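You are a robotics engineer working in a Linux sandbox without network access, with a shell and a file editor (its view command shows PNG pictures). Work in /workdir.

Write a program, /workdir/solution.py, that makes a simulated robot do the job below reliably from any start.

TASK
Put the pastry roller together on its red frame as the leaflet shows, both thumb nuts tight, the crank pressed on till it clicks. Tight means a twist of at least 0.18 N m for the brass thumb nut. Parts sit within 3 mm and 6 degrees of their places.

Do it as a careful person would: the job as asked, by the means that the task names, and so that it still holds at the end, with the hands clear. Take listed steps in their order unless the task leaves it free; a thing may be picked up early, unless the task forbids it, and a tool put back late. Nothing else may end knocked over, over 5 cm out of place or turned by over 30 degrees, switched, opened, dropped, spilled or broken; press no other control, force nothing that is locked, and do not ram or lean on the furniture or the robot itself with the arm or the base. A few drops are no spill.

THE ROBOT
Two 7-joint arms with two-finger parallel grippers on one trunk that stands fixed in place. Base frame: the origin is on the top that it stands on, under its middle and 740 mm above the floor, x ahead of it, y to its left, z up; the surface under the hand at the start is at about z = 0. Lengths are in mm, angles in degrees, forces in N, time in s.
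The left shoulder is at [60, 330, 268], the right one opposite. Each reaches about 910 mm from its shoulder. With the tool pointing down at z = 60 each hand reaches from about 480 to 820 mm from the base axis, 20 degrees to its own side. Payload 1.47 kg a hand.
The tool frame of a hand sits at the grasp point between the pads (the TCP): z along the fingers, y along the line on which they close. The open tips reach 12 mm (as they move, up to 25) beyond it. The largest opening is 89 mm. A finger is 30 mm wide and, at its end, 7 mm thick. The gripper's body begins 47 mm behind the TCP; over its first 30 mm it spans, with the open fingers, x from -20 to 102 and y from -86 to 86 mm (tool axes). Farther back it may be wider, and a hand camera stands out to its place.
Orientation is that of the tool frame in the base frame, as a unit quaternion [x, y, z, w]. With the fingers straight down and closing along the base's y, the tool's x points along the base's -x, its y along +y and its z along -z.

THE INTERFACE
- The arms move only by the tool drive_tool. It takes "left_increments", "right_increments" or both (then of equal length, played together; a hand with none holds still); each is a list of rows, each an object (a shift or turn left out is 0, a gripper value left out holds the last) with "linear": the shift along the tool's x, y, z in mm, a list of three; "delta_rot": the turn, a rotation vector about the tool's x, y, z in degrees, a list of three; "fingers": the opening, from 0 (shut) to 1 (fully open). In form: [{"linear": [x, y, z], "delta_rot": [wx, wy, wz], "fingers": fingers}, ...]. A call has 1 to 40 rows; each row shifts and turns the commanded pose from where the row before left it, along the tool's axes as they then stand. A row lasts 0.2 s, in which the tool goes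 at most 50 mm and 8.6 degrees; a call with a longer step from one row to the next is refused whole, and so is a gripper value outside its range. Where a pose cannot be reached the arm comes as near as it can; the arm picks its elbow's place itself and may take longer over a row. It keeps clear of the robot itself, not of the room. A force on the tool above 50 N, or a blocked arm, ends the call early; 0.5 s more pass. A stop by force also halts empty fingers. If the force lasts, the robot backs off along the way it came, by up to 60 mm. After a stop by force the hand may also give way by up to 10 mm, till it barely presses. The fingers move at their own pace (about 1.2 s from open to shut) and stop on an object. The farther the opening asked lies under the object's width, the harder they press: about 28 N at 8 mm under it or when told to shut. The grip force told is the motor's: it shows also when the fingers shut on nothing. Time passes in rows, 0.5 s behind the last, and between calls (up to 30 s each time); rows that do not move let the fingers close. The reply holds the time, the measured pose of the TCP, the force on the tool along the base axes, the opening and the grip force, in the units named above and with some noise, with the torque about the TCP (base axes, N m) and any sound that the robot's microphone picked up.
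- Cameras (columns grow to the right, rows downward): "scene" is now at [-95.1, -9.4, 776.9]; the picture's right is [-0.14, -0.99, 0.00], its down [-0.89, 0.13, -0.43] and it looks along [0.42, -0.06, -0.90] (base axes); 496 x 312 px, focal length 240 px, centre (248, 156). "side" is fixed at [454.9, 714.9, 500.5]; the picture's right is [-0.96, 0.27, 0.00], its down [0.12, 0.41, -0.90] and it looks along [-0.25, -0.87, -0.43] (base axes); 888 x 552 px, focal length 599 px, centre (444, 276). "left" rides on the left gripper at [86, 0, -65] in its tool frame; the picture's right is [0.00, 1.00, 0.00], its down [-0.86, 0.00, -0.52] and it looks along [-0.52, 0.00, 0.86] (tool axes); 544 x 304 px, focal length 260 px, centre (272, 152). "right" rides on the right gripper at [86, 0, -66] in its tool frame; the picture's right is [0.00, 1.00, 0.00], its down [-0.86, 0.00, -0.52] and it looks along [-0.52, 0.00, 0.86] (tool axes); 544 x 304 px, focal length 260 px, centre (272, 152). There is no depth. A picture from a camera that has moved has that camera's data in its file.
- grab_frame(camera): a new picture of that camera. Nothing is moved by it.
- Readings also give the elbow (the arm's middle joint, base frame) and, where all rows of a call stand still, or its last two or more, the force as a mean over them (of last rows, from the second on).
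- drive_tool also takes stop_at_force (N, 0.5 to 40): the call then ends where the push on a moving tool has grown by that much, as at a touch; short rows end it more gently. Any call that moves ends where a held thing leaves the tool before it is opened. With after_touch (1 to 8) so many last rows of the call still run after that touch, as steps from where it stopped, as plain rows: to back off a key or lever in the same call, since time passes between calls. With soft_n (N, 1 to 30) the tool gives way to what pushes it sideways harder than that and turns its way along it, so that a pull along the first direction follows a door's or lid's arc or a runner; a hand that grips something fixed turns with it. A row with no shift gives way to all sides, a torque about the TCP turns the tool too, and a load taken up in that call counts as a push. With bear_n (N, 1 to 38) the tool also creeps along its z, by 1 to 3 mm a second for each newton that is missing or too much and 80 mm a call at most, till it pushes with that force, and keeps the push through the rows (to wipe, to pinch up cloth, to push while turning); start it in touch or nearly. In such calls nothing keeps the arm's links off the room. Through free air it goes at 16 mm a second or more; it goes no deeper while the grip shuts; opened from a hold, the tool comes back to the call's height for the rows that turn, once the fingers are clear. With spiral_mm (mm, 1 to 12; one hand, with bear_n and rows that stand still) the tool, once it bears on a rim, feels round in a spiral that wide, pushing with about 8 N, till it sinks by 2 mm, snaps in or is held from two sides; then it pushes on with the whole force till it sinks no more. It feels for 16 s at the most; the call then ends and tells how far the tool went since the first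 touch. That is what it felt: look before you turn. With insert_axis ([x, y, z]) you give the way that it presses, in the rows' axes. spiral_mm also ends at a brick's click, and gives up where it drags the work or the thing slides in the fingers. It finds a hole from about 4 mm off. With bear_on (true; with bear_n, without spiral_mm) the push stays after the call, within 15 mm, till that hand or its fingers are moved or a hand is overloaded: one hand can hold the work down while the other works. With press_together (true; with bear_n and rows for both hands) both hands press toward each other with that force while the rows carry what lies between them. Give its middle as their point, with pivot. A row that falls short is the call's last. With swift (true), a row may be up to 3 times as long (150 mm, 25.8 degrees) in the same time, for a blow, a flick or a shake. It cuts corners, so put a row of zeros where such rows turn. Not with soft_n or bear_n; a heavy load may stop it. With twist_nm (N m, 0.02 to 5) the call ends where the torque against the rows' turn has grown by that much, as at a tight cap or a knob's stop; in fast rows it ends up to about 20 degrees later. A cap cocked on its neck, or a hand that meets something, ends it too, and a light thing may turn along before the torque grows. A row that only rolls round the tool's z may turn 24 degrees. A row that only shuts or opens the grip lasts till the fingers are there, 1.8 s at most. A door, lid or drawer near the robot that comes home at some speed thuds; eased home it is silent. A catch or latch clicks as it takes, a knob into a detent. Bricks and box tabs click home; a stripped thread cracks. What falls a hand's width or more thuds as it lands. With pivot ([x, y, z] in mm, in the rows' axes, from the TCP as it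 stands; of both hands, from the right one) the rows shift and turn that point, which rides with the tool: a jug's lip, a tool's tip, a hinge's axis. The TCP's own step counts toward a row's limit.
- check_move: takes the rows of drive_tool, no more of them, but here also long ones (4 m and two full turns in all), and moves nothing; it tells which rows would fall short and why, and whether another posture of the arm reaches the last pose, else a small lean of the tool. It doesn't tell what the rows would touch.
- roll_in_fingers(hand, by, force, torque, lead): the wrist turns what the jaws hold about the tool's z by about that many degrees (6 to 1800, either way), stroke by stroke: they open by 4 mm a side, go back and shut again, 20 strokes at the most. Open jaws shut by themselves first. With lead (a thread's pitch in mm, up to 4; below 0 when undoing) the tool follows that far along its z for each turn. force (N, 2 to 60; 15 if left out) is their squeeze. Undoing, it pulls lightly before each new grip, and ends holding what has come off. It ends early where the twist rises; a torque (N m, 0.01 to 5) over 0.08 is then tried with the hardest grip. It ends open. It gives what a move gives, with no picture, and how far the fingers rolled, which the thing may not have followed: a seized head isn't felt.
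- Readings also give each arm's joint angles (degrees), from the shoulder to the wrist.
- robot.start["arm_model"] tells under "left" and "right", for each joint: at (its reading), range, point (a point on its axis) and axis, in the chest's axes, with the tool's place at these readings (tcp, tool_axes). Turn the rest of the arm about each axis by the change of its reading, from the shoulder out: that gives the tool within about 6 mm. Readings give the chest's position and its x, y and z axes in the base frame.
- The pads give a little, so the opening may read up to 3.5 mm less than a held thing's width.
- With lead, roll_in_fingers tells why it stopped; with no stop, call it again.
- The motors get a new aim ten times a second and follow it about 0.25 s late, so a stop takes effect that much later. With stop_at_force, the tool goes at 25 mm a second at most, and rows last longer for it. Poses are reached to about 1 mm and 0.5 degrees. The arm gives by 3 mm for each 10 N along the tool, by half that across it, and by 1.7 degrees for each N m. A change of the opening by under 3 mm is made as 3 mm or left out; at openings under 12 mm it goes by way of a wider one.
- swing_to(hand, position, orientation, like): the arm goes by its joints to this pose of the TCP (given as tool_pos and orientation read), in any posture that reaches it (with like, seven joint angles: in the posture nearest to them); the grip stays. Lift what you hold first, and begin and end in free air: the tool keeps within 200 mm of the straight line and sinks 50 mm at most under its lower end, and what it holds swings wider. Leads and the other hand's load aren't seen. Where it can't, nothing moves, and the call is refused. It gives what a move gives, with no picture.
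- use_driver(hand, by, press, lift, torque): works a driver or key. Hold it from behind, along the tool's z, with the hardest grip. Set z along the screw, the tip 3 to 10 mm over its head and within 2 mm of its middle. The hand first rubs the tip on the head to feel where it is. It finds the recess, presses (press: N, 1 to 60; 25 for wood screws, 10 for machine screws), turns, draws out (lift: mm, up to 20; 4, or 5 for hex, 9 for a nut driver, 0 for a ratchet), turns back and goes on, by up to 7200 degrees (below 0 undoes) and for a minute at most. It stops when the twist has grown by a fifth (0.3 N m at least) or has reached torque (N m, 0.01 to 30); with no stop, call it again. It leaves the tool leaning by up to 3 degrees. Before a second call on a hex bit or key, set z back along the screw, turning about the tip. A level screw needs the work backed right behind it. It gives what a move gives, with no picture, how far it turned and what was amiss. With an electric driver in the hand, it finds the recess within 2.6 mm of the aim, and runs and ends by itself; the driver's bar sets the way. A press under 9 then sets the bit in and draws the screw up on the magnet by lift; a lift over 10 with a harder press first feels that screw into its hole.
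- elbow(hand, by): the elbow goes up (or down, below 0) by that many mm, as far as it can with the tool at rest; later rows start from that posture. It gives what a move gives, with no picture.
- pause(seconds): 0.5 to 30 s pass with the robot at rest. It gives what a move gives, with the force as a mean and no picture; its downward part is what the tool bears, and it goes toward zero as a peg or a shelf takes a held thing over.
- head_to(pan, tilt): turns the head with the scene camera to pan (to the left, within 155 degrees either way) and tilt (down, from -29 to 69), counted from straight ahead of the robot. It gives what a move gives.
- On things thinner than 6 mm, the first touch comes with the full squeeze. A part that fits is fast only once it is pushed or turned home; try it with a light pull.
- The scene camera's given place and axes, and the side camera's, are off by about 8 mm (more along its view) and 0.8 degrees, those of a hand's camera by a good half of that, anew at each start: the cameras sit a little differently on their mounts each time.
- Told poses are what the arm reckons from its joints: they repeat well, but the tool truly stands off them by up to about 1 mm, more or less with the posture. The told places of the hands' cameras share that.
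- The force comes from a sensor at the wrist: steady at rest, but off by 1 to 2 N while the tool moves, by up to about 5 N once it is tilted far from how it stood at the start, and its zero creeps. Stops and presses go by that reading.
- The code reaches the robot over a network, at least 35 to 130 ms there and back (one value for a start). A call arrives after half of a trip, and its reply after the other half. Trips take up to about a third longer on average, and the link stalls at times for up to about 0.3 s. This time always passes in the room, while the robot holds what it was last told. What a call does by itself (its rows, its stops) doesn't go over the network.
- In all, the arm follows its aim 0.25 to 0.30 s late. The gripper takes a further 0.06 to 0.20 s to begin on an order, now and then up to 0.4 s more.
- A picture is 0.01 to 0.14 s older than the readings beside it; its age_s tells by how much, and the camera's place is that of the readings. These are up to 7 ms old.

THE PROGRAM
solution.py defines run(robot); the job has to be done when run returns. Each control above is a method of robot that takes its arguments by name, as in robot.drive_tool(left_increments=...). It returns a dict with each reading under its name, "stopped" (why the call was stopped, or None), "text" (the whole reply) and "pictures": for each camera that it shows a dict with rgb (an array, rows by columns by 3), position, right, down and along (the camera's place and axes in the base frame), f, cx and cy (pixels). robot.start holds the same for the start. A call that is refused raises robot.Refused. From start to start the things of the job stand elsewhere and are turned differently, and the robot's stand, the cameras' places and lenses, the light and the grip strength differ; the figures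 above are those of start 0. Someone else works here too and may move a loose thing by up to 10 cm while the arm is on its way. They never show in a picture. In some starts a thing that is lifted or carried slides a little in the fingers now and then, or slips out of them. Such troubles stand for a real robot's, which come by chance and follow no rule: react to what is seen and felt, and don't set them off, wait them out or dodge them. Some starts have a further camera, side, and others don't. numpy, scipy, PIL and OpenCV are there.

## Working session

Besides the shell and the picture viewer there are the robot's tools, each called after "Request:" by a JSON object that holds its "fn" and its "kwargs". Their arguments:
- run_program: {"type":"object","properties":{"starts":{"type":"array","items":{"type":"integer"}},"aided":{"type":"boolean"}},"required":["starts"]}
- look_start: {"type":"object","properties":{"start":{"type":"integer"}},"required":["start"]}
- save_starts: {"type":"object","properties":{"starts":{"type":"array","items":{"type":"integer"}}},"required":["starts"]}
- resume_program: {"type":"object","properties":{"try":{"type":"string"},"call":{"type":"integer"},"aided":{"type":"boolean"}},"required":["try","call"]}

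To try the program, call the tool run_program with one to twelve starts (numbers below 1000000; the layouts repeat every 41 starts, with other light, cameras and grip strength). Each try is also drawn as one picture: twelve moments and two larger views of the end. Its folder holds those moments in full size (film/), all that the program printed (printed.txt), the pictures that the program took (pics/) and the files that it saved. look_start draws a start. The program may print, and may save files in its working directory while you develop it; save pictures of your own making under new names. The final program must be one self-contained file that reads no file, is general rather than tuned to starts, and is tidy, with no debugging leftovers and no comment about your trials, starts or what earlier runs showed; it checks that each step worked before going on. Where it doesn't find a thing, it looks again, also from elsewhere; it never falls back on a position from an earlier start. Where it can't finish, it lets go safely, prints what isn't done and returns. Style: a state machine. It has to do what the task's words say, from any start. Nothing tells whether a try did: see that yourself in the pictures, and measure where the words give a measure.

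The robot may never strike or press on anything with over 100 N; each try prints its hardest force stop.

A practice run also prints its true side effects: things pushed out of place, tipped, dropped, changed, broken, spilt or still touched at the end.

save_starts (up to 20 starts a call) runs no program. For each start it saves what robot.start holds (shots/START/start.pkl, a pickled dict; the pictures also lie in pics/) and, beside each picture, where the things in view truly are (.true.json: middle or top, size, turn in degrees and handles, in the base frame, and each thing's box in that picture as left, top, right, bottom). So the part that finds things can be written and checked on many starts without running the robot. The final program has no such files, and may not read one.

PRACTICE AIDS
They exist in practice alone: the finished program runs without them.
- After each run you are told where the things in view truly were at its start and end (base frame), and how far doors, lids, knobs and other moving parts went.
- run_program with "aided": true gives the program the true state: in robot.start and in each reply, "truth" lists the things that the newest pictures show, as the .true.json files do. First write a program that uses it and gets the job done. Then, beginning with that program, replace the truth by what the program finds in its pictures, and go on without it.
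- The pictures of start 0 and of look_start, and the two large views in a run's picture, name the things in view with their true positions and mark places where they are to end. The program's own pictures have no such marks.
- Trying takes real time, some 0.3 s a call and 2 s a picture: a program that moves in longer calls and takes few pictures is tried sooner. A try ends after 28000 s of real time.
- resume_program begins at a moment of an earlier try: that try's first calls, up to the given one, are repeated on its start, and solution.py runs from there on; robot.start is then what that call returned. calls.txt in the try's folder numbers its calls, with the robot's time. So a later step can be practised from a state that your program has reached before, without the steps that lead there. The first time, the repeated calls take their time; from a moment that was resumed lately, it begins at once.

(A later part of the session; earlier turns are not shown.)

```bash
cd /workdir && cat src/40_vision.py src/45_find.py
```

```text
# ---------------------------------------------------------------- pictures

CAMERA_IN_TOOL = pose((86.3, 0, -66), np.array([[0, 1, 0], [-0.8566, 0, -0.516], [-0.516, 0, 0.8566]]).T)
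MOUNT_SLACK = np.array([3.0, 3.0, 6.0, 0.6, 0.6, 0.6])
HEADING_STEP = 15


class Camera:
    """What is learnt about a hand camera: how it truly sits, and how the wooden top looks in it."""

    def __init__(self):
        self.error = np.zeros(6)
        self.calibrated = False
        self.wood = None


def grown(mask, pixels):
    size = 2 * abs(pixels) + 1
    change = cv2.dilate if pixels > 0 else cv2.erode
    return change(mask.astype(np.uint8), cv2.getStructuringElement(cv2.MORPH_ELLIPSE, (size, size))) > 0


def sample(image, pixels):
    pixels = pixels.astype(np.float32)
    return cv2.remap(image, pixels[..., 0], pixels[..., 1], cv2.INTER_LINEAR, borderMode=cv2.BORDER_REPLICATE)


class View:
    """One picture of a hand camera."""

    def __init__(self, picture, camera, tool, opening):
        self.focal, self.centre = picture["f"], np.array([picture["cx"], picture["cy"]]) - 0.5
        self.rgb = np.asarray(picture["rgb"])
        self.size = self.rgb.shape[:2]
        self.camera, self.tool, self.opening = camera, tool, opening
        self.load = []

    @property
    def eye(self):
        return self.tool @ CAMERA_IN_TOOL @ nudge(self.camera.error)

    def project(self, points):
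        local = carry(inverse(self.eye), points)
        return local[..., :2] / np.maximum(local[..., 2:], 12.0) * self.focal + self.centre

    def ground(self, pixels, height):
        """Where the rays of pixels meet a level plane."""
        eye = self.eye
        rays = (np.asarray(pixels, float) - self.centre) / self.focal @ eye[:3, :2].T + eye[:3, 2]
        return eye[:3, 3] + rays * (height - eye[2, 3]) / np.minimum(rays[..., 2:], -0.05)

    def within(self, pixels, rim=2):
        return np.all((pixels >= rim) & (pixels <= np.array(self.size[::-1]) - 1 - rim), -1)

    def paint(self, shape, place):
        """The mask of the pixels that a shape covers."""
        mask = np.zeros(self.size, np.uint8)
        corners = np.round(np.clip(self.project(carry(place, shape.hull)), -9000, 9000) * 8).astype(np.int32)
        for outline in np.split(corners, shape.splits):
            cv2.fillConvexPoly(mask, cv2.convexHull(outline), 1, shift=3)
        return mask > 0

    def roots(self):
        return np.sqrt(self.rgb.astype(np.float32) + 6)

    def tones(self):
        """Lightness, warmth and greenness of every pixel, counted from those of the wood."""
        red, green, blue = np.log(cv2.GaussianBlur(self.rgb.astype(np.float32), (0, 0), 0.7) + 8).transpose(2, 0, 1)
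        tones = np.stack([(red + green) / 2, red - blue, green - (red + blue) / 2], 2)
        some = tones[::4, ::4]
        if self.camera.wood is None:
            ahead = self.ground(np.mgrid[:self.size[0]:4, :self.size[1]:4][::-1].transpose(1, 2, 0), 0)[..., 0]
            self.camera.wood = np.median(some[(ahead > 100) & (ahead < 430) & (some[..., 1] > 0.15)], 0)
        wooden = np.all(np.abs(some - self.camera.wood) < (0.8, 0.17, 0.06), 2)
        return tones - (np.median(some[wooden], 0) if wooden.mean() > 0.04 else self.camera.wood).astype(np.float32)

    def colours(self):
        """Masks of the pixels of each colour."""
        light, warm, green = self.tones.transpose(2, 0, 1)
        red, blue = (green < -0.22) & (warm > -0.25), warm < -0.92
        dark = ((light < -0.3) & (warm < -0.2) & (light + 2 * warm < -1.05) | (light + warm < -0.95)) & ~blue & ~red
        pale = (warm < -0.27) & (light > -0.75) & ~blue & ~red
        gold = (green > 0.11) & (warm > -0.3) | (light > 0.36) & (green > 0.0) & (warm < -0.12)
        wood = ~(red | blue | dark | pale | gold) & (warm < 0.45)
        glare = (light > 0.36) & grown(gold, 7)
        return {"red": red, "blue": blue, "dark": dark, "pale": pale, "gold": gold | glare, "wood": wood}

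    def edge_distances(self):
        """For each heading on the table, how many pixels it is to the nearest edge that runs that way."""
        smooth = cv2.GaussianBlur(self.roots, (0, 0), 0.9)
        vivid = 2 * smooth - smooth.mean(2, keepdims=True)
        slopes = np.stack([cv2.Sobel(vivid, cv2.CV_32F, *order) for order in ((1, 0), (0, 1))], 3)
        slopes = np.take_along_axis(slopes, norm(slopes).argmax(2)[..., None, None], 2)[:, :, 0]
        across, down = (100 * slopes).astype(np.int16).transpose(2, 0, 1).copy()
        rows, columns = np.nonzero(cv2.Canny(across, down, 130, 230, L2gradient=True))
        pixels, tangents = np.column_stack([columns, rows]), unit(slopes[rows, columns, ::-1] * (-1, 1))
        headings = heading_of(self.ground(pixels + tangents, 0) - self.ground(pixels, 0))
        distances = []
        for heading in range(0, 180, HEADING_STEP):
            elsewhere = np.ones(self.size, np.uint8)
            elsewhere[rows, columns] = np.abs((headings - heading + 90) % 180 - 90) > 20
            distances.append(cv2.distanceTransform(elsewhere, cv2.DIST_L2, 3))
        return np.array(distances)

    def fingers(self, margin):
        """The mask of the hand's own fingers, with a margin in pixels."""
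        return grown(self.paint(Shape(finger_solids(self.opening)), self.tool), margin)

    def seek_edges(self, pixels, normals, reach, colour=None):
        """How far along its normal the nearest strong edge lies from each pixel, and its contrast.

        With a colour, only the borders of that colour count as edges.
        """
        image = self.roots if colour is None else np.dstack([self.colours[colour].astype(np.float32) * 2] * 3)
        steps = np.arange(-reach - 1, reach + 1.01, 0.5)
        line, aside = pixels[:, None] + steps[:, None] * normals[:, None], normals[:, None, ::-1] * (-1, 1)
        profile = sum(sample(image, line + side * aside) for side in (-1, 0, 1)) / 3
        change, steps = profile[:, 2:] - profile[:, :-2], steps[1:-1]
        grey = change.mean(2, keepdims=True)
        contrast = np.sqrt(grey[..., 0] ** 2 + 4 * np.mean((change - grey) ** 2, 2)).astype(float)
        peaks = (contrast[:, 1:-1] >= contrast[:, 2:]) & (contrast[:, 1:-1] > contrast[:, :-2])
        merit = peaks * contrast[:, 1:-1] * np.exp(-0.5 * (steps[1:-1] / (0.6 * reach)) ** 2)
        rows, best = np.arange(len(pixels)), merit.argmax(1) + 1
        before, peak, after = (contrast[rows, best + k] for k in (-1, 0, 1))
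        fine = np.clip(0.25 * (before - after) / np.minimum(before - 2 * peak + after, -1e-6), -0.5, 0.5)
        return steps[best] + fine, np.where(merit.max(1) > 0, peak, 0.0)


# ---------------------------------------------------------------- fitting shapes to pictures

class Edges:
    """The edges of a shape that show in a view, and the edges of the picture that lie next to them."""

    def __init__(self, shape, place, view, blocked, others, reach, colour):
        eye = view.eye
        distance = norm(carry(place, shape.middle) - eye[:3, 3])
        step = 2.0 ** np.clip(round(math.log2(3.0 * distance / view.focal)), 0, 2)
        points, tangents, out, shows = shape.edges(carry(inverse(place), eye[:3, 3]), step)
        points, tangents, self.outline = carry(place, points), tangents @ place[:3, :3].T, norm(out) > 0
        pixels = view.project(points)
        self.expected = np.sum(shows & self.outline)
        shows &= (self.outline | (colour is None)) & view.within(pixels, 3) & (carry(inverse(eye), points)[:, 2] > 30)
        shows[shows] = ~blocked[tuple(np.round(pixels[shows]).astype(int).T[::-1])]
        for other, at in [*others, *view.load]:
            shows[shows] = ~other.hides(carry(inverse(at), points[shows]), carry(inverse(at), eye[:3, 3]))
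        self.points, self.pixels, self.outline = points[shows], pixels[shows], self.outline[shows]
        self.normals = unit(view.project(self.points + 0.1 * tangents[shows]) - self.pixels)[:, ::-1] * (-1, 1)
        self.local = carry(inverse(eye), self.points)
        rate = view.focal / self.local[:, 2:]
        depthward = -np.sum(self.normals * self.local[:, :2], 1, keepdims=True) / self.local[:, 2:]
        self.slope = rate * np.hstack([self.normals, depthward])
        self.offsets, self.contrast = (view.seek_edges(self.pixels, self.normals, reach, colour) if shows.any()
                                       else np.zeros((2, 0)))
        self.view = view

    def by_pose(self, pivot):
        """How the edges move in the picture as the shape is nudged about a pivot."""
        slope = self.slope @ (inverse(pivot) @ self.view.eye)[:3, :3].T
        return np.hstack([slope, np.radians(np.cross(carry(inverse(pivot), self.points), slope))])

    def by_mount(self):
        return -np.hstack([self.slope, np.radians(np.cross(self.local, self.slope))])


class Fit:
    """Moves a shape till its edges lie on those of the pictures.

    The slack tells how far it may be shifted along and turned about the pivot's axes.  The
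    others are shapes that may hide it.  The given cameras' mounts are fitted too.
    """

    def __init__(self, shape, guess, views, slack, pivot=None, others=(), reaches=(4, 2.5, 1.5, 1.5), cameras=(),
                 margin=2, colour=None):
        pivot = shift(*carry(guess, shape.middle)) if pivot is None else pivot
        slack = np.concatenate([np.maximum(slack, 1e-4)] + [MOUNT_SLACK] * len(cameras))
        state = np.concatenate([np.zeros(6)] + [camera.error for camera in cameras])
        masks = [view.fingers(margin if view.camera.calibrated else 14) for view in views]
        self.place = guess
        for reach in reaches:
            self.edges = [Edges(shape, self.place, view, mask, others, reach, colour)
                          for view, mask in zip(views, masks)]
            slopes = np.vstack([np.hstack([edges.by_pose(pivot @ shift(*state[:3]))]
                                          + [edges.by_mount() * (edges.view.camera is camera) for camera in cameras])
                                for edges in self.edges])
            offsets, contrast, outline = (np.concatenate([getattr(edges, name) for edges in self.edges])
                                          for name in ("offsets", "contrast", "outline"))
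            trust = np.clip((contrast - 0.15) / 0.6, 0, 1) * np.where(outline, 1.0, 0.5) / 0.8 ** 2
            change = np.zeros(len(state))
            for _ in range(8):
                weighted = slopes.T * (trust / (1 + ((offsets - slopes @ change) / (0.3 * reach)) ** 2))
                change = np.linalg.solve(weighted @ slopes + np.diag(slack ** -2.0),
                                         weighted @ offsets - state / slack ** 2)
            state += change
            self.place = pivot @ nudge(state[:6]) @ inverse(pivot) @ guess
            for k, camera in enumerate(cameras):
                camera.error = state[6 * k + 6:6 * k + 12].copy()
        met = np.clip((contrast - 0.15) / 0.3, 0, 1) * np.exp(-((offsets - slopes @ change) / 0.9) ** 4)
        self.moved = state[:6]
        self.seen = outline.sum() / max(sum(edges.expected for edges in self.edges), 1)
        self.support = met[outline].sum() / (outline.sum() + 2)
        self.detail = met[~outline].sum() / ((~outline).sum() + 2)


# ---------------------------------------------------------------- finding things

ON_TOP = np.array([8.0, 8.0, 0.3, 0.0, 0.0, 12.0])
ASKEW = np.array([8.0, 8.0, 8.0, 8.0, 8.0, 12.0])


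class Stencil:
    """A thing in one of its stances as seen from above, for a quick search through a picture.

    It has points on the level edges, with their headings, and points of each colour.  They are
    counted from an anchor, which has the first colour.
    """

    def __init__(self, kind, stance):
        self.colour, mark = kind.marks[0]
        anchor = carry(stance, mark.solids[0].hull().mean(0))
        self.height, self.place, self.pitch = anchor[2], shift(*-anchor) @ stance, kind.size ** 0.75 / 8
        points, tangents, _, shows = kind.shape.edges(carry(inverse(self.place), 2000 * Z), 2.0)
        points, tangents = carry(self.place, points), tangents @ stance[:3, :3].T
        level = shows & (np.abs(tangents[:, 2]) < 0.6)
        points, tangents = points[level], tangents[level]
        rarity = np.cumsum(np.sum(np.abs(tangents @ tangents.T) > 0.7, 1) ** -0.6)
        chosen = np.searchsorted(rarity, along(72, 1) * rarity[-1])
        self.points, self.headings = points[chosen], heading_of(tangents[chosen])
        self.marks = [(colour, carry(self.place, np.random.default_rng(0).choice(mark.cloud(4.0), 24)))
                      for colour, mark in kind.marks]

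    def spots(self, view, coloured, level, wanted):
        """Where the anchor may be, judging by the colour."""
        points = view.ground(np.argwhere(coloured)[:, ::-1], level + self.height)
        cells = np.round(points[norm(points - view.eye[:3, 3]) < 600] / self.pitch) @ (1, 1j, 0)
        spots = np.outer(np.unique(cells), (1, -1j, 0)).real * self.pitch + (level + self.height) * Z
        return spots[wanted(spots)]

    def guesses(self, view, level, wanted):
        """Places at which the stencil suits the picture, each with a score."""
        clear = ~view.fingers(3 if view.camera.calibrated else 14)
        distances = np.pad(np.where(clear, view.edge_distances, 99), ((0, 0), (1, 1), (1, 1)), constant_values=99)
        coloured = {colour: np.pad(grown(view.colours[colour], round(self.pitch / 2)) & clear, 1)
                    for colour, _ in self.marks}
        spots, found = self.spots(view, grown(view.colours[self.colour], 1) & clear, level, wanted), []
        to_eye = inverse(view.eye)
        local = carry(to_eye, spots).astype(np.float32)

        def pixels(origins, offsets):
            x, y, depth = origins.T[..., None] + (to_eye[:3, :3] @ offsets.T).astype(np.float32)[:, None]
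            scale = view.focal / np.maximum(depth, 12)
            return tuple(np.clip(side * scale + centre + 1.5, 0, size + 1).astype(np.int32)
                         for side, centre, size in zip((y, x), view.centre[::-1].tolist(), view.size))

        for yaw in 360 * along(2 * np.pi * norm(self.points).max(), 1.7 * self.pitch):
            filled = np.min([coloured[colour][pixels(local, carry(spin(Z * yaw), points))].mean(1)
                             for colour, points in self.marks], 0)
            some = np.flatnonzero(filled > 0.4)
            ways = np.round((self.headings + yaw) / HEADING_STEP).astype(int) % len(distances)
            misses = distances[(ways, *pixels(local[some], carry(spin(Z * yaw), self.points)))]
            leeway = 1 + 0.8 * self.pitch * view.focal / local[some, 2:]
            scores = np.maximum(1 - (misses / leeway) ** 2, 0).mean(1) * np.minimum(filled[some] + 0.3, 1)
            found += [(scores[k], flat(*spots[some[k]], yaw) @ self.place)
                      for k in np.argsort(-scores)[:12] if scores[k] > 0.3]
        return found


@functools.cache
def stencils(kind):
    return [Stencil(kind, stance) for stance in kind.stances]


def guesses(view, kind, fallen, level, wanted):
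    """The most likely places of a kind of thing in one view."""
    kept = []
    for stencil in stencils(kind) if fallen else stencils(kind)[:1]:
        spots = []
        for _, place in sorted(stencil.guesses(view, level, wanted), key=lambda guess: -guess[0]):
            spot = carry(place, kind.shape.middle)
            close = [other for at, other in spots if norm(spot - at) < 0.4 * kind.size]
            if len(close) < 3 and len(spots) < 12 and all(kind.gap(place, other) > kind.size / 8 for other in close):
                spots.append((spot, place))
        kept += [place for _, place in spots]
    return kept


class Sighting:
    """A thing fitted to views from a guess, and how well they bear it out.

    The likeness goes by the edges.  The merit also asks that it has its colour and stands apart
    from its ground, and the proof that most of it shows.
    """

    def __init__(self, kind, guess, views, slack=ON_TOP, others=(), **options):
        self.kind = kind
        self.fit = Fit(kind.shape, guess, views, slack, others=others, **options)
        self.place = self.fit.place
        self.spot = carry(self.place, kind.shape.middle)
        inside, beside = np.zeros((len(kind.marks), 2)), np.zeros(2)
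        for view in views:
            clear, whole = ~view.fingers(3), view.paint(kind.shape, self.place)
            for other, at in others:
                if norm(carry(at, other.middle) - view.eye[:3, 3]) < norm(self.spot - view.eye[:3, 3]):
                    clear &= ~view.paint(other, at)
            cores = [grown(view.paint(mark, self.place), -1) & clear for _, mark in kind.marks]
            inside += [(view.colours[colour][core].sum(), core.sum()) for (colour, _), core in zip(kind.marks, cores)]
            if cores[0].any():
                rim = grown(whole, 5) & ~grown(whole, 2) & clear
                unlike = norm((view.tones[rim] - np.median(view.tones[cores[0]], 0)) / (0.3, 0.2, 0.1)) > 1
                beside += np.maximum(view.colours["wood"][rim], 0.65 * unlike).sum(), rim.sum()
        self.filled, self.apart = np.min((inside[:, 0] + 1) / (inside[:, 1] + 2)), (beside[0] + 3) / (beside[1] + 3)
        edges = (1 - kind.inner) * self.fit.support + kind.inner * self.fit.detail
        coloured = min(1.0, self.filled / (0.7 if kind.marks[0][0] in ("dark", "blue") else 0.45))
        self.likeness = edges * (0.7 + 0.3 * min(1.0, self.filled / 0.45))
        self.merit = edges * coloured * min(1.0, self.apart / 0.75)
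        self.proof = self.merit * min(1.0, self.fit.seen / 0.85)


def showing(views, shape, place):
    """The views that hold most of a shape."""
    return [view for view in views if view.within(view.project(carry(place, shape.corners))).mean() > 0.5]


def overlap(one, two):
    """Whether two things, each with a kind and a place, claim the same piece of the top."""
    first, second = ({*map(tuple, carry(thing.place, thing.kind.cloud)[:, :2] // 5)} for thing in (one, two))
    return len(first & second) > 0.2 * min(len(first), len(second))


def search(kind, views, fallen=False, level=0.0, wanted=lambda spots: spots[:, 0] > -100, others=(), slack=ON_TOP):
    """Sightings of a kind of thing at different spots, the best first; a fallen one may lie any way."""
    first = [Sighting(kind, guess, [view], others=others, reaches=(6, 4, 2.5, 1.5))
             for view in views for guess in guesses(view, kind, fallen, level, wanted)]
    kept = []
    for sighting in sorted(first, key=lambda found: -found.proof):
        if sighting.proof > 0.3 and sum(norm(sighting.spot - other.spot) < 30 for other in kept) < 3:
            kept.append(sighting)
    found = []
    for sighting in kept:
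        fitting = [view for view in showing(views, kind.shape, sighting.place) if view.camera.calibrated]
        reaches = (8, 6, 4, 2.5, 1.5, 1.5)[0 if slack is ASKEW else 2:]
        found.append(Sighting(kind, sighting.place, fitting, slack, others, reaches=reaches) if fitting else sighting)
    found.sort(key=lambda sighting: -sighting.merit)
    return [one for k, one in enumerate(found) if not any(overlap(one, two) for two in found[:k])]


def calibrate(rough, views):
    """Fits the frame and the cameras' mounts together; gives the frame's sighting."""
    cameras = [camera for camera in {view.camera for view in views} if sum(view.camera is camera for view in views) > 1]
    slack, rough = (30, 30, 0, 0, 0, 8), shift(z=-rough[2, 3]) @ rough
    body = Fit(FRAME_BODY, rough, views, slack, reaches=(24, 16, 10, 6, 4, 3), cameras=cameras, colour="red").place
    both_ways = [body @ shift(*FRAME_BODY.middle) @ spin(Z * yaw) @ shift(*-FRAME_BODY.middle) for yaw in (0, 180)]
    pins = [Fit(FRAME_PINS, place, views, (1, 1, 1, 0, 0, 0.3), reaches=(3, 2, 1.5)) for place in both_ways]
    place = both_ways[np.argmax([fit.support for fit in pins])]
    for camera in cameras:
        camera.calibrated = True
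    return Sighting(FRAME, place, views, slack, reaches=(4, 2.5, 1.5, 1.5, 1.5), cameras=cameras, margin=4)
```

```bash
cd /workdir && cat src/50_arm.py src/60_room.py
```

```text
# ---------------------------------------------------------------- the arms

FINGERS_DOWN = spin(Y * 180)
FULL_OPENING = 88.8
UPPER_ARM, FOREARM, WRIST = np.array([[52.5, 0, 293], [-77.5, 0, 342.5], [-76, 0, 246.8]])


def turns(axis, angles):
    """Rotation matrices about one axis, for one angle or many."""
    angles = np.radians(angles)[..., None, None]
    cross = np.cross(np.eye(3), axis)
    return np.eye(3) + np.sin(angles) * cross + (1 - np.cos(angles)) * (cross @ cross)


class Kinematics:
    """The postures of one arm, with its elbow up."""

    def __init__(self, model, chest):
        self.shoulder = np.array(model["point"][0]) + chest
        self.signs = np.where(np.arange(7) % 2, 1.0, np.sign(model["axis"][0][2]))
        self.limits = np.array(model["range"])

    def links(self, joints):
        """Where the elbow and the wrist are, and the tool's pose."""
        matrices = [turns(axis, angle) for axis, angle in zip((Z, Y, Z, Y, Z, Y, Z), joints * self.signs)]
        upper = matrices[0] @ matrices[1] @ matrices[2]
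        lower = upper @ matrices[3]
        hand = lower @ matrices[4] @ matrices[5]
        elbow = self.shoulder + upper @ UPPER_ARM
        wrist = elbow + lower @ FOREARM
        return elbow, wrist, pose(wrist + hand @ WRIST, hand @ matrices[6] @ turns(Z, 180.0))

    def tool(self, joints):
        return self.links(joints)[2]

    def postures(self, tool):
        """Joint angles that reach a pose, for a fan of angles of the last joint."""
        last = np.arange(-172.0, 173.0, 2.0)
        wrist = tool[:3, :3] @ turns(Z, -last - 180)
        reach = tool[:3, 3] - wrist @ WRIST - self.shoulder
        cosine = (norm(reach) ** 2 - UPPER_ARM @ UPPER_ARM - FOREARM @ FOREARM) / (2 * norm(UPPER_ARM) * norm(FOREARM))
        bend = np.degrees(np.arccos(np.clip(cosine, -1, 1)) + math.atan2(UPPER_ARM[0], UPPER_ARM[2])
                          - math.atan2(FOREARM[0], FOREARM[2]))
        local, reach, hinge = unit(UPPER_ARM @ turns(Y, bend) + FOREARM), unit(reach), wrist[:, :, 1]
        first = unit(reach - hinge * np.sum(reach * hinge, 1)[:, None])
        share = local[:, 2:] / np.sum(reach * first, 1)[:, None]
        valid = (np.abs(cosine) < 1) & (np.abs(share[:, 0]) < 1)
        found = []
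        for side in (-1, 1):
            forward = first * share + side * np.cross(hinge, first) * np.sqrt(np.maximum(1 - share ** 2, 0))
            across = unit(reach - forward * local[:, 2:]) * np.sign(local[:, :1])
            lower = np.stack([across, np.cross(forward, across), forward], 2)
            upper, rest = lower @ turns(Y, -bend), lower.transpose(0, 2, 1) @ wrist
            lean = np.where(upper[:, 2, 0] > 0, -1.0, 1.0)
            angles = np.degrees([np.arctan2(lean * upper[:, 1, 2], lean * upper[:, 0, 2]),
                                 lean * np.arccos(np.clip(upper[:, 2, 2], -1, 1)),
                                 np.arctan2(lean * upper[:, 2, 1], -lean * upper[:, 2, 0]), np.radians(bend),
                                 np.arctan2(-rest[:, 0, 1], rest[:, 1, 1]),
                                 np.arctan2(-rest[:, 2, 0], rest[:, 2, 2]), np.radians(last)])
            found.append((angles.T * self.signs)[valid])
        return np.concatenate(found)

    def best(self, tool):
        """The most natural posture for a pose and its strain; (None, inf) where there is none."""
        joints = self.postures(tool)
        room = np.minimum(joints - self.limits[:, 0], self.limits[:, 1] - joints)
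        swivel = np.abs(joints[:, 2] * np.sin(np.radians(joints[:, 1])))
        fit = (room.min(1) > 3) & (swivel < 20) & (np.abs(joints[:, 4]) < 110) & (joints[:, 5] > 8)
        fit &= (joints[:, 3] > 36) & (np.abs(joints[:, 0]) < 160)
        if not fit.any():
            return None, math.inf
        strain = np.sum(np.maximum(1 - room / (30, 30, 30, 25, 30, 30, 50), 0) ** 2, 1) * 4
        strain += (swivel / 12) ** 2 + (joints[:, 2] / 120) ** 2 + (joints[:, 4] / 90) ** 2
        strain += np.maximum(1 - (joints[:, 3] - 23) / 40, 0) ** 2 * 6 + np.maximum(1 - joints[:, 5] / 30, 0) ** 2 * 3
        pick = np.argmin(np.where(fit, strain, math.inf))
        return joints[pick], strain[pick]


class Trouble(Exception):
    """A step did not go as planned."""


class Arm:
    """One arm with its gripper and camera."""

    def __init__(self, robot, hand):
        self.robot, self.hand = robot, hand
        self.kinematics = Kinematics(robot.start["arm_model"][hand], np.array(robot.start["chest position"]))
        self.camera = Camera()
        self.take(robot.start)
        self.aim = self.tool

    def take(self, reply):
        """Notes the readings of a reply."""
        def reading(name):
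            return np.array(reply[f"{self.hand}_{name}"], float)

        self.tool = pose(reading("tool_pos"), Rotation.from_quat(reading("orientation")).as_matrix())
        self.force, self.torque, self.joints = reading("contact_force"), reading("ft_torque"), reading("joint angles")
        self.opening, self.squeeze = float(reading("grip_width")), float(reading("grip_force"))
        self.stopped, self.text = reply["stopped"], reply["text"]
        self.short = f"{self.hand} hand out of reach" in self.text
        self.heard_click = any("snap" in line or "click" in line for line in self.text.splitlines() if "heard" in line)

    def holds(self, width):
        return self.opening > width - min(4, width / 2)

    def call(self, control, **arguments):
        """Runs a control that decides by itself where the tool ends."""
        self.take(getattr(self.robot, control)(hand=self.hand, **arguments))
        self.aim = self.tool

    def rows(self, way, stride, swing=8.4):
        """The rows that lead from the commanded pose through the poses of a way."""
        rows, at = [], self.aim
        for goal in way:
            step, turn = goal[:3, 3] - at[:3, 3], turn_of(inverse(at) @ goal)
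            count = max(1, math.ceil(norm(step) / stride), math.ceil(norm(turn) / swing))
            for k in range(count):
                axes = (at @ spin(turn * k / count))[:3, :3]
                rows.append({"linear": (step @ axes / count).tolist(), "delta_rot": (turn / count).tolist()})
            at = goal
        return rows

    def drive(self, *way, stride=45.0, opening=None, rest=0, **options):
        """Moves through the poses of a way; True if it got to the end."""
        rows = self.rows(way, stride) + [{} for _ in range(rest)]
        if opening is not None:
            rows[0]["fingers"] = min(opening / FULL_OPENING, 1.0)
        for first in range(0, len(rows), 40):
            self.take(self.robot.drive_tool(**{f"{self.hand}_increments": rows[first:first + 40]}, **options))
            if self.stopped or self.short:
                self.aim = self.tool
                return False
        self.aim = way[-1] if way else self.aim
        return True

    def go(self, *way, **options):
        """Moves through free air."""
        if not self.drive(*way, **options):
            raise Trouble(f"the {self.hand} arm: {self.stopped or 'a pose is out of reach'}")
        if norm(self.tool[:3, 3] - self.aim[:3, 3]) > 2.5:
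            self.aim = self.tool

    def reaches(self, *way):
        """Asks the robot whether it can follow a way."""
        rows = self.rows(way if len(way) < 30 else [way[0], *way[1:-4:2], *way[-4:]], 400.0, 90.0)
        return "fall short" not in self.robot.check_move(**{f"{self.hand}_increments": rows[:40]})["text"]

    def grip(self, opening):
        self.drive(opening=opening, rest=1)

    def step_to(self, goal, **options):
        """Moves to a pose nearby, allowing for a part of what the tool stands off its aim."""
        return self.drive(shift(*0.3 * (self.aim - self.tool)[:3, 3]) @ goal, rest=2, **options)

    def arc(self, start, goal):
        """A way between two poses that turns the joints evenly; the start lies near the tool."""
        joints, _ = self.kinematics.best(goal)
        if joints is None:
            raise Trouble(f"the {self.hand} arm has no posture for a pose")
        first, last = self.kinematics.tool(self.joints), self.kinematics.tool(joints)
        count = 1 + int(max(norm(goal[:3, 3] - start[:3, 3]) / 42, norm(turn_of(inverse(first) @ goal)) / 8,
                            abs(joints[6] - self.joints[6]) / 8))
        way = []
        for share in np.arange(1, count) / count:
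            between = self.kinematics.tool(self.joints + share * (joints - self.joints))
            between[:3, 3] += (1 - share) * (start - first)[:3, 3] + share * (goal - last)[:3, 3]
            between[0, 3] = min(between[0, 3], max(start[0, 3], goal[0, 3], 380))
            between[2, 3] = (1 - share) * start[2, 3] + share * goal[2, 3]
            way.append(between)
        return way + [goal]

    def swing(self, goal):
        """Climbs, then goes by the joints to a high pose and into its most natural posture; True if it did."""
        joints, _ = self.kinematics.best(goal)
        if not (self.drive(raised(self.aim, 300)) or self.drive(shift(x=100) @ raised(self.aim, 300))):
            return False
        try:
            self.call("swing_to", position=goal[:3, 3].tolist(), like=joints.tolist(),
                      orientation=Rotation.from_matrix(goal[:3, :3]).as_quat().tolist())
        except self.robot.Refused:
            return False
        return not self.stopped

    def raise_elbow(self):
        if abs(self.joints[2] * math.sin(math.radians(self.joints[1]))) > 14:
            self.call("elbow", by=200)

    def look(self):
        return View(self.robot.grab_frame(camera=self.hand)["pictures"][self.hand], self.camera, self.tool, self.opening)



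# ---------------------------------------------------------------- the room

CELL, REVIEWED = 5.0, 190.0
CELLS = np.stack(np.meshgrid(np.arange(-100, 760, CELL), np.arange(-950, 600, CELL), 0.0, indexing="ij"), -1)[:, :, 0]
STANDS = Shape([upright(60, y, zs, radius) for y in (-330, 330) for zs, radius in (((0, 12), 64), ((0, 330), 50))]
               + [upright(0, 0, (0, 110), 50), Rod((0, 0, 100), (-50, 0, 450), 30)])
STANDS_CLOUD = STANDS.cloud(10.0)
OVERHANGS = Shape([Box((-40, 160), (y - 100, y + 100), (30, 400)) for y in (-330, 330)])


def distances_to(mask):
    return CELL * cv2.distanceTransform((~mask).view(np.uint8), cv2.DIST_L2, 5)


def cell_of(points):
    indices = np.round((np.asarray(points)[..., :2] - CELLS[0, 0, :2]) / CELL).astype(int)
    return tuple(np.clip(indices, 0, np.array(CELLS.shape[:2]) - 1).T)


def footprint(points):
    mask = np.zeros(CELLS.shape[:2], bool)
    mask[cell_of(points)] = True
    return mask


class Thing:
    """A loose part and where it lies."""

    def __init__(self, kind, place):
        self.kind = kind
        self.lies_at(place)

    @property
    def spot(self):
        return carry(self.place, self.kind.shape.middle)

    @property
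    def slack(self):
        return ON_TOP if self.kind.lowest(self.place) < 1 else ASKEW / 4

    def lies_at(self, place):
        self.place = self.kind.grounded(place) if self.kind.lowest(place) < 2.5 else place


class Stray(Thing):
    """Something of a colour that covers some cells of the top and isn't recognised."""

    def __init__(self, cells, colour):
        (x, y), (length, width), yaw = cv2.minAreaRect(cells[:, :2].astype(np.float32))
        shape = Shape([Box((-length / 2, length / 2), (-width / 2, width / 2), (0, 20))])
        super().__init__(Kind("stray", shape, colour), flat(x, y, 0, yaw))
        self.colour = colour


class Room:
    """What is known of the place: the bare wood, the leaflets behind it, the frame and the parts."""

    def __init__(self):
        self.bare = np.zeros(CELLS.shape[:2], bool)
        self.frame, self.measured, self.built, self.loose = None, False, [], []
        self.backdrop = self.strange = np.zeros((0, 3))

    def note_wood(self, view):
        """Marks the wood that a view shows; brown drawings on a leaflet don't join the top's front."""
        _, labels = cv2.connectedComponents(grown(view.colours["wood"] & ~view.fingers(4), -1).view(np.uint8))
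        pixels = view.project(CELLS)
        inside = view.within(pixels) & (carry(inverse(view.eye), CELLS)[..., 2] > 30)
        pieces = np.zeros(self.bare.shape, int)
        pieces[inside] = labels[tuple(np.round(pixels[inside]).astype(int).T[::-1])]
        self.bare |= np.isin(pieces, pieces[CELLS[..., 0] < 400]) & (pieces > 0)

    def search_table(self, kind, views, fallen):
        """Sightings of a kind of part on or at the wood round the frame."""
        near = distances_to(self.bare) < 45

        def on_wood(spots):
            return ((spots[:, 0] > -30) & (np.abs(spots[:, 1] - self.frame[1, 3]) < 520) & near[cell_of(spots)]
                    & (norm(spots - (-30, 0, 0)) > 90))

        return search(kind, views, fallen, 0.0, on_wood, self.shapes())

    def search_frame(self, kind, views):
        """Sightings of a kind of part that has fallen on the frame's deck or on the work."""
        top = max([DECK_Z + 20] + [carry(place, built.shape.hull)[:, 2].max() for built, place in self.built])
        levels = [(DECK_Z, ON_TOP)] + [(level, ASKEW) for level in np.arange(DECK_Z + 5, top + 10, 13)]
        return [found for level, slack in levels
                for found in search(kind, views, True, level, self.is_over_frame, self.shapes(), slack)]

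    def review(self, views, centre):
        """Fits the loose parts round a spot anew; forgets the strays and what isn't there any more."""
        for thing in [thing for thing in self.loose if norm(thing.spot - centre) < REVIEWED]:
            sighting = Sighting(thing.kind, thing.place, views, thing.slack, self.shapes(), reaches=(6, 4, 2.5, 1.5))
            log("review", thing.kind.name, thing.spot, sighting.fit.moved, np.array([sighting.merit, sighting.fit.seen]))  #dev
            if isinstance(thing, Stray) or sighting.merit < 0.3 and sighting.fit.seen > 0.5:
                self.loose.remove(thing)
            elif sighting.merit > 0.5:
                thing.lies_at(sighting.place)

    def note_strays(self, views, centre):
        """Notes what else stands round a spot where there was bare wood."""
        covered = grown(self.bare, -1) & (norm(CELLS - centre * (1, 1, 0)) < REVIEWED - 20)
        votes = {colour: np.zeros(covered.shape) for colour in ("red", "blue", "dark", "pale", "gold")}
        known = [(STANDS, np.eye(4)), *self.shapes(), *((thing.kind.shape, thing.place) for thing in self.loose)]
        for view in views:
            pixels = view.project(CELLS + 4 * Z)
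            covered &= view.within(pixels)
            at = tuple(np.round(pixels * covered[..., None]).astype(int).T[::-1].transpose(0, 2, 1))
            open_to_view = ~grown(np.any([view.paint(*shape) for shape in known], 0) | view.fingers(1), 4)[at]
            covered &= ~view.colours["wood"][at]
            votes = {colour: count + (view.colours[colour][at] & open_to_view) for colour, count in votes.items()}
        covered &= sum(votes.values()) > 0
        solid = cv2.morphologyEx(covered.view(np.uint8), cv2.MORPH_OPEN, np.ones((3, 3), np.uint8))
        count, labels = cv2.connectedComponents(solid)
        for blob in (labels == label for label in range(1, count)):
            if np.mean(sum(votes.values())[blob] > 1) > 0.2:
                self.loose.append(Stray(CELLS[blob], max(votes, key=lambda colour: votes[colour][blob].sum())))
                log("stray", self.loose[-1].colour, self.loose[-1].spot, blob.sum())  #dev

    def is_over_frame(self, spots, margin=15):
        return FRAME_BODY.distance(carry(inverse(self.frame), spots * (1, 1, 0) + 40 * Z)) < margin

    def is_in_the_work(self, thing):
        """Whether a thing would reach into the frame or into what is on it."""
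        points = carry(thing.place, thing.kind.cloud)
        return any(np.mean(shape.distance(carry(inverse(at), points)) < -1.5) > 0.03 for shape, at in self.shapes())

    def lying(self, kind):
        return [thing for thing in self.loose if thing.kind is kind]

    def round_about(self, things):
        """Some loose things and those that lie close to them."""
        points = np.vstack([carry(thing.place, thing.kind.cloud) for thing in things])
        return [other for other in self.loose if Obstacles.gap(other.kind.shape, other.place, points) < 25]

    def outline(self):
        """Takes all that rises behind the wood for leaflets, and all else that is unknown for low things."""
        self.bare |= grown(footprint(self.cloud()), 2)
        xs, ys, (frame_x, frame_y) = CELLS[:, 0, 0], CELLS[0, :, 1], self.frame[:2, 3]
        hidden = ~grown(grown(self.bare, -1), 1) | (CELLS[..., 0] > xs[-24])
        deep = cv2.morphologyEx(hidden.view(np.uint8), cv2.MORPH_OPEN, np.ones((21, 1), np.uint8)) > 0
        fronts = xs[np.argmax(deep & (CELLS[..., 0] > frame_x + 125), 0)] - CELL
        wall = np.median(fronts[np.abs(ys - frame_y) < 150]) + 185
        self.backdrop = np.array([(min(front + 0.72 * z, wall), y, z)
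                                  for front, y in zip(fronts[::2], ys[::2]) for z in range(0, 480, 12)])
        edges = CELLS[~grown(self.bare, 1) & grown(self.bare, 5) & (CELLS[..., 0] < fronts)]
        self.strange = np.vstack([edges + 15 * Z, edges + 35 * Z])

    def standing(self):
        """The frame and what is on it, as kinds and places."""
        return [(FRAME, self.frame)] + self.built

    def shapes(self):
        return [(kind.shape, place) for kind, place in self.standing()]

    def cloud(self, without=None):
        things = self.standing() + [(thing.kind, thing.place) for thing in self.loose if thing is not without]
        return np.vstack([carry(place, kind.cloud) for kind, place in things])

    def obstacles(self, without=None):
        return Obstacles(self.cloud(without), self.backdrop, self.strange)

    def free_spots(self, radius):
        """Spots on the wood that have so much room round them, with the room that each has."""
        room = distances_to(~self.bare | footprint(self.cloud()))[::4, ::4]
        spots = CELLS[::4, ::4]
        offset = spots - self.frame[:3, 3]
        good = (room > radius) & (spots[..., 0] > 130) & (offset[..., 0] < 130) & (np.abs(offset[..., 1]) < 360)
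        return spots[good], room[good]


class Obstacles:
    """Points on all that a hand must keep clear of."""

    def __init__(self, things, backdrop, strange):
        self.points = np.vstack([things, backdrop, STANDS_CLOUD])
        self.margins = np.repeat([0.0, 7.0, 7.0], [len(things), len(backdrop), len(STANDS_CLOUD)])
        self.tall, self.strange = np.vstack([things[things[:, 2] > 90], backdrop[::3]]), strange

    @staticmethod
    def gap(shape, place, points, margins=0.0):
        """The least distance from a shape to points, as far as 30 mm."""
        local = carry(inverse(place), points)
        near = largest(np.maximum(shape.corners[0] - local, local - shape.corners[-1])) < 37
        return np.min(shape.distance(local[near]) - np.broadcast_to(margins, len(points))[near], initial=30.0)

    def clearance(self, shape, place):
        return self.gap(shape, place, self.points, self.margins)

    def load_clearance(self, kind, place):
        """A carried part also has to stay out of the room round the arms' stands."""
        return min(self.clearance(kind.shape, place), OVERHANGS.distance(carry(place, kind.shape.hull)).min() + 10)

    def cost(self, arm, tool, opening):
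        """How awkward it is for an arm to be at a pose; infinite where it can't be."""
        joints, strain = arm.kinematics.best(tool)
        if joints is None:
            return math.inf
        hand = hand_shape(round(opening))
        elbow, wrist, _ = arm.kinematics.links(joints)
        gap = min(self.clearance(hand, tool), Rod(wrist, elbow, 70).distance(self.tall).min())
        if gap < 1.5 or carry(tool, hand.hull)[:, 2].min() < 0.5:
            return math.inf
        spots = np.array([tool[:2, 3], wrist[:2]])
        crowding = max(230 - norm(spots - arm.kinematics.shoulder[:2] * (1, -1)).min(), 0) / 6
        crowding += max(crowding - 4, 0) ** 2 + max(140 - norm(spots).min(), 0) / 12
        return (strain + crowding + 6 * max(1 - gap / 12, 0) ** 2
                + 3 * np.clip(1 - self.gap(hand, tool, self.strange) / 8, 0, 2))
```

```bash
cd /workdir && cat src/70_plan.py
```

```text
# ---------------------------------------------------------------- grips and steps

DETOUR, FUTILE = 11.0, 20.0
LEANS = (0, 15, -15, 30, -30, 38, -38, 45, -45, 50, -50, 55, -55, 60, -60)


class Grip:
    """How a hand holds a thing: the tool's pose in the thing's axes, and the thing's width there."""

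    def __init__(self, tips, width, flaw=0.0):
        self.tool, self.width, self.flaw = tips @ shift(z=-tip_reach(width)), width, flaw


def from_above(spot, yaw, width, flaw=0.0):
    return Grip(flat(*spot, yaw) @ FINGERS_DOWN, width, flaw)


def turns_left(kind, place):
    """How many quarter turns a thing is from lying so that it can be put on."""
    quarters = round(math.acos(np.clip(place[2, 2], -1, 1)) / (math.pi / 2))
    return quarters % 2 if kind is SPACER else quarters


def pinch(kind, tips):
    """The grip that comes of shutting the fingers at a pose, or None; its flaw tells how easily the thing swings."""
    points = carry(inverse(tips), kind.skin)
    between = points[np.all(np.abs(points + 15 * Z) < (16.5, 36, 15), 1)]
    if len(between) < 20 or abs(between[:, 1].max() + between[:, 1].min()) > 1:
        return None
    width = np.ptp(between[:, 1])
    patch = between[between[:, 1] > width / 2 - 0.5, ::2]
    lever, size = norm(points[:, ::2].mean(0) - patch.mean(0)), norm(patch - patch.mean(0)).mean() + 0.1
    grip = Grip(tips, width, ((lever + 3) / size) ** 2 / 2)
    near = carry(inverse(grip.tool), kind.cloud)
    clear = hand_shape(round(width + 8)).distance(np.vstack([near, near - 4 * Z])).min() > 1
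    return grip if clear and grip.flaw < 14 else None


def landings(kind, tool, width):
    """The ways to set down a thing that is held with the tool at a pose in its axes, the best first.

    Each is the quarter turns that are left then, how far it has to drop and its place when it is let go.
    """
    found, hand = [], hand_shape(round(width + 8))
    for rest, twin in itertools.product(kind.rests + kind.tipped, kind.twins):
        drop = max(1.5 - carry(rest @ twin @ tool, hand.hull)[:, 2].min(), 0)
        if (rest @ twin @ tool)[2, 2] < -0.45 and drop < 10:
            found.append((turns_left(kind, rest), drop, shift(z=drop) @ rest @ twin))
    return sorted(found, key=lambda landing: landing[:2])


@functools.cache
def slanting_grips(kind, up):
    """Grips, straight or aslant, for a thing that lies with a direction of its own upward.

    A grip that can't set a toppled thing down nearer to the right way up has a grave flaw.
    """
    grips, place = [], kind.grounded(pose(turn=Rotation.align_vectors([Z], [up])[0].as_matrix()))
    lines = {(*np.round(carry(place @ twin, centre), 1), *np.round(side * (place @ twin)[:3, :3] @ axis, 3))
             for (centre, axis), twin, side in itertools.product(kind.pinches, kind.twins, (-1, 1))}
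    flattest = min(abs(line[5]) for line in lines)
    for line, lean in itertools.product(sorted(lines), LEANS):
        middle, closing = np.array(line[:3]), unit(np.array(line[3:]))
        if abs(closing[2]) > (flattest + 0.1 if kind is NUT else 0.6 if flattest > 0.01 else 0.1):
            continue
        across = unit(np.cross(Z, closing))
        turn, options = pose(turn=np.column_stack([across, closing, np.cross(across, closing)])) @ spin(Y * lean), []
        for aside, depth in itertools.product((0, -6, 6, -12, 12), (9, 4, -1)):
            tips = shift(*middle) @ turn @ shift(aside, 0, depth)
            sunk = 1.5 - carry(tips, [(-15, 0, 0), (15, 0, 0)])[:, 2].min()
            grip = pinch(kind, inverse(place) @ shift(z=max(sunk, 0)) @ tips)
            for left, drop, _ in landings(kind, grip.tool, grip.width)[:1] if grip else ():
                grip.flaw += (lean / 35) ** 2 + drop / 2 + FUTILE * (left >= max(turns_left(kind, place), 1))
                options.append(grip)
        for grip in sorted(options, key=lambda option: option.flaw)[:1]:
            grips += [grip] * all(np.abs(grip.tool - other.tool).max() > 0.1 for other in grips)
    return grips


class Step:
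    """One part to put on.

    Its place is in the frame's axes, and it comes there against the direction `back`.  It first
    meets the work `entry` mm short of its place and is let go `release` mm short of it.  In place
    it may look `leeway` mm short.  The rolls are the angles at which it may hang there.
    """

    def __init__(self, label, kind, place, grips, entry, release=0.0, leeway=3.5, back=Z, rolls=(0,)):
        self.label, self.kind, self.place, self.grips = label, kind, place, grips
        self.entry, self.release, self.leeway, self.back, self.rolls = entry, release, leeway, back, rolls

    def short_by(self, distance, roll=0.0):
        return shift(*self.back * distance) @ self.place @ spin(Y * roll)


def leaflet_steps():
    block = [from_above((0, 0, 18), yaw, 14) for yaw in (0, 180)]
    spacer = [from_above((0, 0, 1.8), yaw, 14) for yaw in (0, 180)]
    roller = [from_above((0, -off * side, -9), 90 * side, 36, off / 6 - 2) for side in (-1, 1) for off in (12, 24, 36)]
    bridge = [from_above((0, 0, 12), yaw, 21.2) for yaw in (90, -90)]
    nut = [from_above((0, 0, 7), yaw, 25.6) for yaw in range(0, 360, 90)]
    chute = [from_above((0, y, 5.5), yaw, 3.5) for y in (-54.25, 54.25) for yaw in (0, 180)]
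    crank = [from_above((26, -15, -8), yaw, 6) for yaw in (0, 180)]
    first, spacers, second, top = DECK_Z + np.cumsum([0, BLOCK_HEIGHT, SPACER_HEIGHT, BLOCK_HEIGHT])
    axle, sides = NOTCH_Z + SHAFT_RADIUS, (("left", SIDE_Y), ("right", -SIDE_Y))
    nuts = top + BRIDGE_HEIGHT
    return [
        *(Step(f"lower {side} block", BLOCK, shift(0, y, first), block, STUD_Z - first, 22) for side, y in sides),
        Step("wooden roller", DRIVE_ROLLER, shift(z=first + axle), roller, 26, leeway=5.5),
        *(Step(f"{side} spacer", SPACER, shift(0, y, spacers), spacer, STUD_Z - spacers, 13) for side, y in sides),
        *(Step(f"upper {side} block", BLOCK, shift(0, y, second), block, STUD_Z - second) for side, y in sides),
        Step("white roller", TOP_ROLLER, shift(z=second + axle), roller, 26, leeway=5.5),
        Step("bridge", BRIDGE, shift(z=top), bridge, STUD_Z - top),
        *(Step(f"{side} thumb nut", NUT, shift(-POST_X * np.sign(y), y, nuts), nut, STUD_Z - nuts) for side, y in sides),
        Step("chute", CHUTE, shift(PEG_X, 0, PEG_SHOULDER_Z), chute, PEG_Z - PEG_SHOULDER_Z),
        Step("crank", CRANK, shift(0, STUB_ROOT_Y, first + axle) @ spin(Y * 50), crank, STUB_ROOT_Y - STUB_END_Y,
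             back=-Y, rolls=sorted(range(-2, 70, 6), key=lambda roll: abs(roll - 40)))]


class Pick:
    """A way to take a thing: the arm, the grip and the opening with which the fingers come.

    The twin tells how the thing's axes lie in those of its sighting.  After a direct pick the
    thing can go straight to its place.
    """

    def __init__(self, arm, thing, twin, grip, opening, cost, direct=True):
        self.arm, self.thing, self.twin, self.grip, self.opening = arm, thing, twin, grip, opening
        self.direct = direct
        self.cost = cost + max(-np.sign(arm.kinematics.shoulder[1]) * thing.spot[1] - 80, 0) / 60

    @property
    def tool(self):
        return self.thing.place @ self.twin @ self.grip.tool

    def is_like(self, other):
        apart = self.tool - other.tool
        return self.arm is other.arm and norm(apart[:3, 3]) < 30 and np.abs(apart[:3, :3]).max() < 0.2


def cheapest_opening(obstacles, arm, tool, width):
    wide = obstacles.cost(arm, tool, width + 18), width + 18
    return wide if wide[0] < 1.5 else min(wide, (obstacles.cost(arm, tool, width + 9) + 1.5, width + 9))


def direct_picks(room, arms, step, thing):
    """The picks after which a thing can go straight to its place."""
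    obstacles = room.obstacles(thing)
    for arm, grip in itertools.product(arms, step.grips):
        twins = [twin for twin in step.kind.twins if (thing.place @ twin @ grip.tool)[2, 2] < -0.95]
        tools = [room.frame @ step.short_by(short) @ grip.tool for short in (step.release, step.entry + 50)]
        placing = max(arm.kinematics.best(tool)[1] for tool in tools) if twins else math.inf
        placing += 8 * (1 - Obstacles.gap(hand_shape(round(grip.width)), tools[0], STANDS_CLOUD) / 30)
        for twin in twins if placing < math.inf else ():
            cost, opening = cheapest_opening(obstacles, arm, thing.place @ twin @ grip.tool, grip.width)
            if cost < math.inf:
                yield Pick(arm, thing, twin, grip, opening, cost + 2 * placing + grip.flaw)


def slanting_picks(room, arms, thing):
    """The picks that get a thing off the top, to set it down where it is handier."""
    obstacles = room.obstacles(thing)
    for arm, grip in itertools.product(arms, slanting_grips(thing.kind, tuple(np.round(thing.place[2, :3], 2)))):
        cost, opening = cheapest_opening(obstacles, arm, thing.place @ grip.tool, grip.width)
        if cost < math.inf:
            yield Pick(arm, thing, np.eye(4), grip, opening, cost + grip.flaw + DETOUR, direct=False)


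def ranked_picks(room, arms, step, things, haste=0.0):
    """All picks, the best first; in haste, direct ones are preferred all the more."""
    picks = [pick for thing in things for pick in direct_picks(room, arms, step, thing)]
    easy = [pick for pick in picks if pick.cost < DETOUR]
    yield from sorted(easy, key=lambda pick: pick.cost + (pick.arm is not arms[0]))
    picks += [pick for thing in things for pick in slanting_picks(room, arms, thing)]
    yield from sorted((pick for pick in picks if pick not in easy), key=lambda pick: pick.cost - haste * pick.direct)


class Shove(Pick):
    """A push with shut fingers, from a pose of their tips and by a level shift."""

    def __init__(self, arm, thing, tips, way, cost):
        super().__init__(arm, thing, np.eye(4), Grip(inverse(thing.place) @ tips, 0), 0, cost, direct=False)
        self.way = way


def ways_into_the_open(room, obstacles, thing):
    """For each direction the best shift that brings a thing onto free wood, with its cost."""
    shape, inland = thing.kind.shape, distances_to(~room.bare)
    least = min(obstacles.clearance(shape, thing.place), 2) - 1.5
    for yaw in range(0, 360, 15):
        options = []
        for length in range(10, 180, 10):
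            way = length * spin(Z * yaw)[:3, 0]
            gap, hull = obstacles.clearance(shape, shift(*way) @ thing.place), carry(thing.place, shape.hull) + way
            if gap < least:
                break
            if length > 30 and inland[cell_of(hull)].min() > 10 and hull[:, 0].min() > 90:
                options.append((length / 25 + (30 - gap) / 2, way))
        yield from sorted(options, key=first_of)[:1]


def shoves(room, arms, thing):
    """The ways to push a thing clear of what hems it in."""
    obstacles, points = room.obstacles(thing), carry(thing.place, thing.kind.cloud)
    heights = [height for height in points[:, 2].min() + (2, 11) if height < points[:, 2].max() - 4]
    for (toil, way), arm in itertools.product(sorted(ways_into_the_open(room, obstacles, thing), key=first_of)[:12], arms):
        hinge, ahead = unit(np.cross(Z, thing.spot - arm.kinematics.shoulder)), unit(way)
        for height, lean, turn in itertools.product(heights, (0, -20, 20, -40), range(0, 360, 90)):
            tips = shift(*thing.spot[:2], height + abs(lean) / 4) @ spin(hinge * lean)
            tool = tips @ spin(Z * (heading_of(way) + turn)) @ FINGERS_DOWN @ shift(z=-tip_reach(0))
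            while Obstacles.gap(hand_shape(0), tool, points) < 4:
                tool = shift(*-4 * ahead) @ tool
            cost = obstacles.cost(arm, tool, 0)
            if cost < 12:
                cost = max(cost, *(obstacles.cost(arm, shift(*way * share) @ tool, 0) for share in (0.35, 0.7, 1)))
            if cost < 12:
                yield Shove(arm, thing, tool @ shift(z=tip_reach(0)), way + 5 * ahead,
                            toil + cost + abs(lean) / 12 + (turn % 180 == 0) + (height > heights[0]))


def way_out(obstacles, kind, place, tool, width):
    """The level shift that takes a part on the top clear of the arms' stands, so that it can be lifted."""
    shifts = [length * spin(Z * yaw)[:3, 0] for length in range(0, 130, 10) for yaw in range(0, 360, 20)]
    hand, hull = hand_shape(round(width)), carry(shift(z=50) @ place, kind.shape.hull)
    shifts = [step for step in shifts if OVERHANGS.distance(hull + step).min() > 0 and (step @ tool[:3, 2] <= 0.3 * norm(step))]

    def badness(step):
        moves = [shift(*step * share + 7 * Z) for share in (0.5, 1)]
        gap = min(min(obstacles.clearance(kind.shape, move @ place), obstacles.clearance(hand, move @ tool)) for move in moves)
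        return norm(step) - 8 * min(gap, 8)

    return min(shifts[:40], key=badness) if shifts and norm(shifts[0]) else np.zeros(3)


def stopovers(room, arms, step, hold, width):
    """Places where the first arm can set down what it holds; first those from which the step can go on."""
    kind, obstacles, arm = step.kind, room.obstacles(), arms[0]
    spots, free = room.free_spots(norm(kind.shape.corners[0] - kind.shape.middle) * 0.7 + 15)
    reach = norm(spots[:, None, :2] - [one.kinematics.shoulder[:2] for one in arms])
    merit = np.minimum(free, 90) - 0.5 * np.maximum(260 - reach.min(1), 0) - 0.08 * norm(spots - arm.tool[:3, 3])
    chosen = []
    for spot in spots[np.argsort(-merit)]:
        chosen += [spot] * (len(chosen) < 14 and all(norm(spot - other) > 50 for other in chosen))
    hanging = FINGERS_DOWN @ hold
    hanging = shift(z=-min(kind.lowest(hanging), -tip_reach(width) - 1.5)) @ hanging
    for landing in [landing[2] for landing in landings(kind, inverse(hold), width)[:2]] + [hanging]:
        centred, unhandy = shift(*-carry(landing, kind.shape.middle)[:2]) @ landing, []
        easy = DETOUR + 0.7 * FUTILE if turns_left(kind, landing) else DETOUR - 2
        for spot in chosen:
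            places = [flat(*spot, yaw) @ centred for yaw in range(0, 360, 30)]
            costs = [(obstacles.cost(arm, place @ inverse(hold), width + 8), place) for place in places]
            for cost, place in sorted(costs, key=first_of)[:6:2]:
                if cost > 10 or min(obstacles.load_clearance(kind, shift(z=40) @ place),
                                    obstacles.clearance(kind.shape, place)) < 15:
                    continue
                later = ranked_picks(room, arms, step, [Thing(kind, kind.grounded(place))])
                prospect = 0 if not kind.can_rest(landing) else next((pick.cost for pick in later), math.inf)
                if prospect < easy:
                    yield place
                else:
                    unhandy.append((prospect, place))
        yield from (place for _, place in sorted(unhandy, key=first_of)[:4])
```

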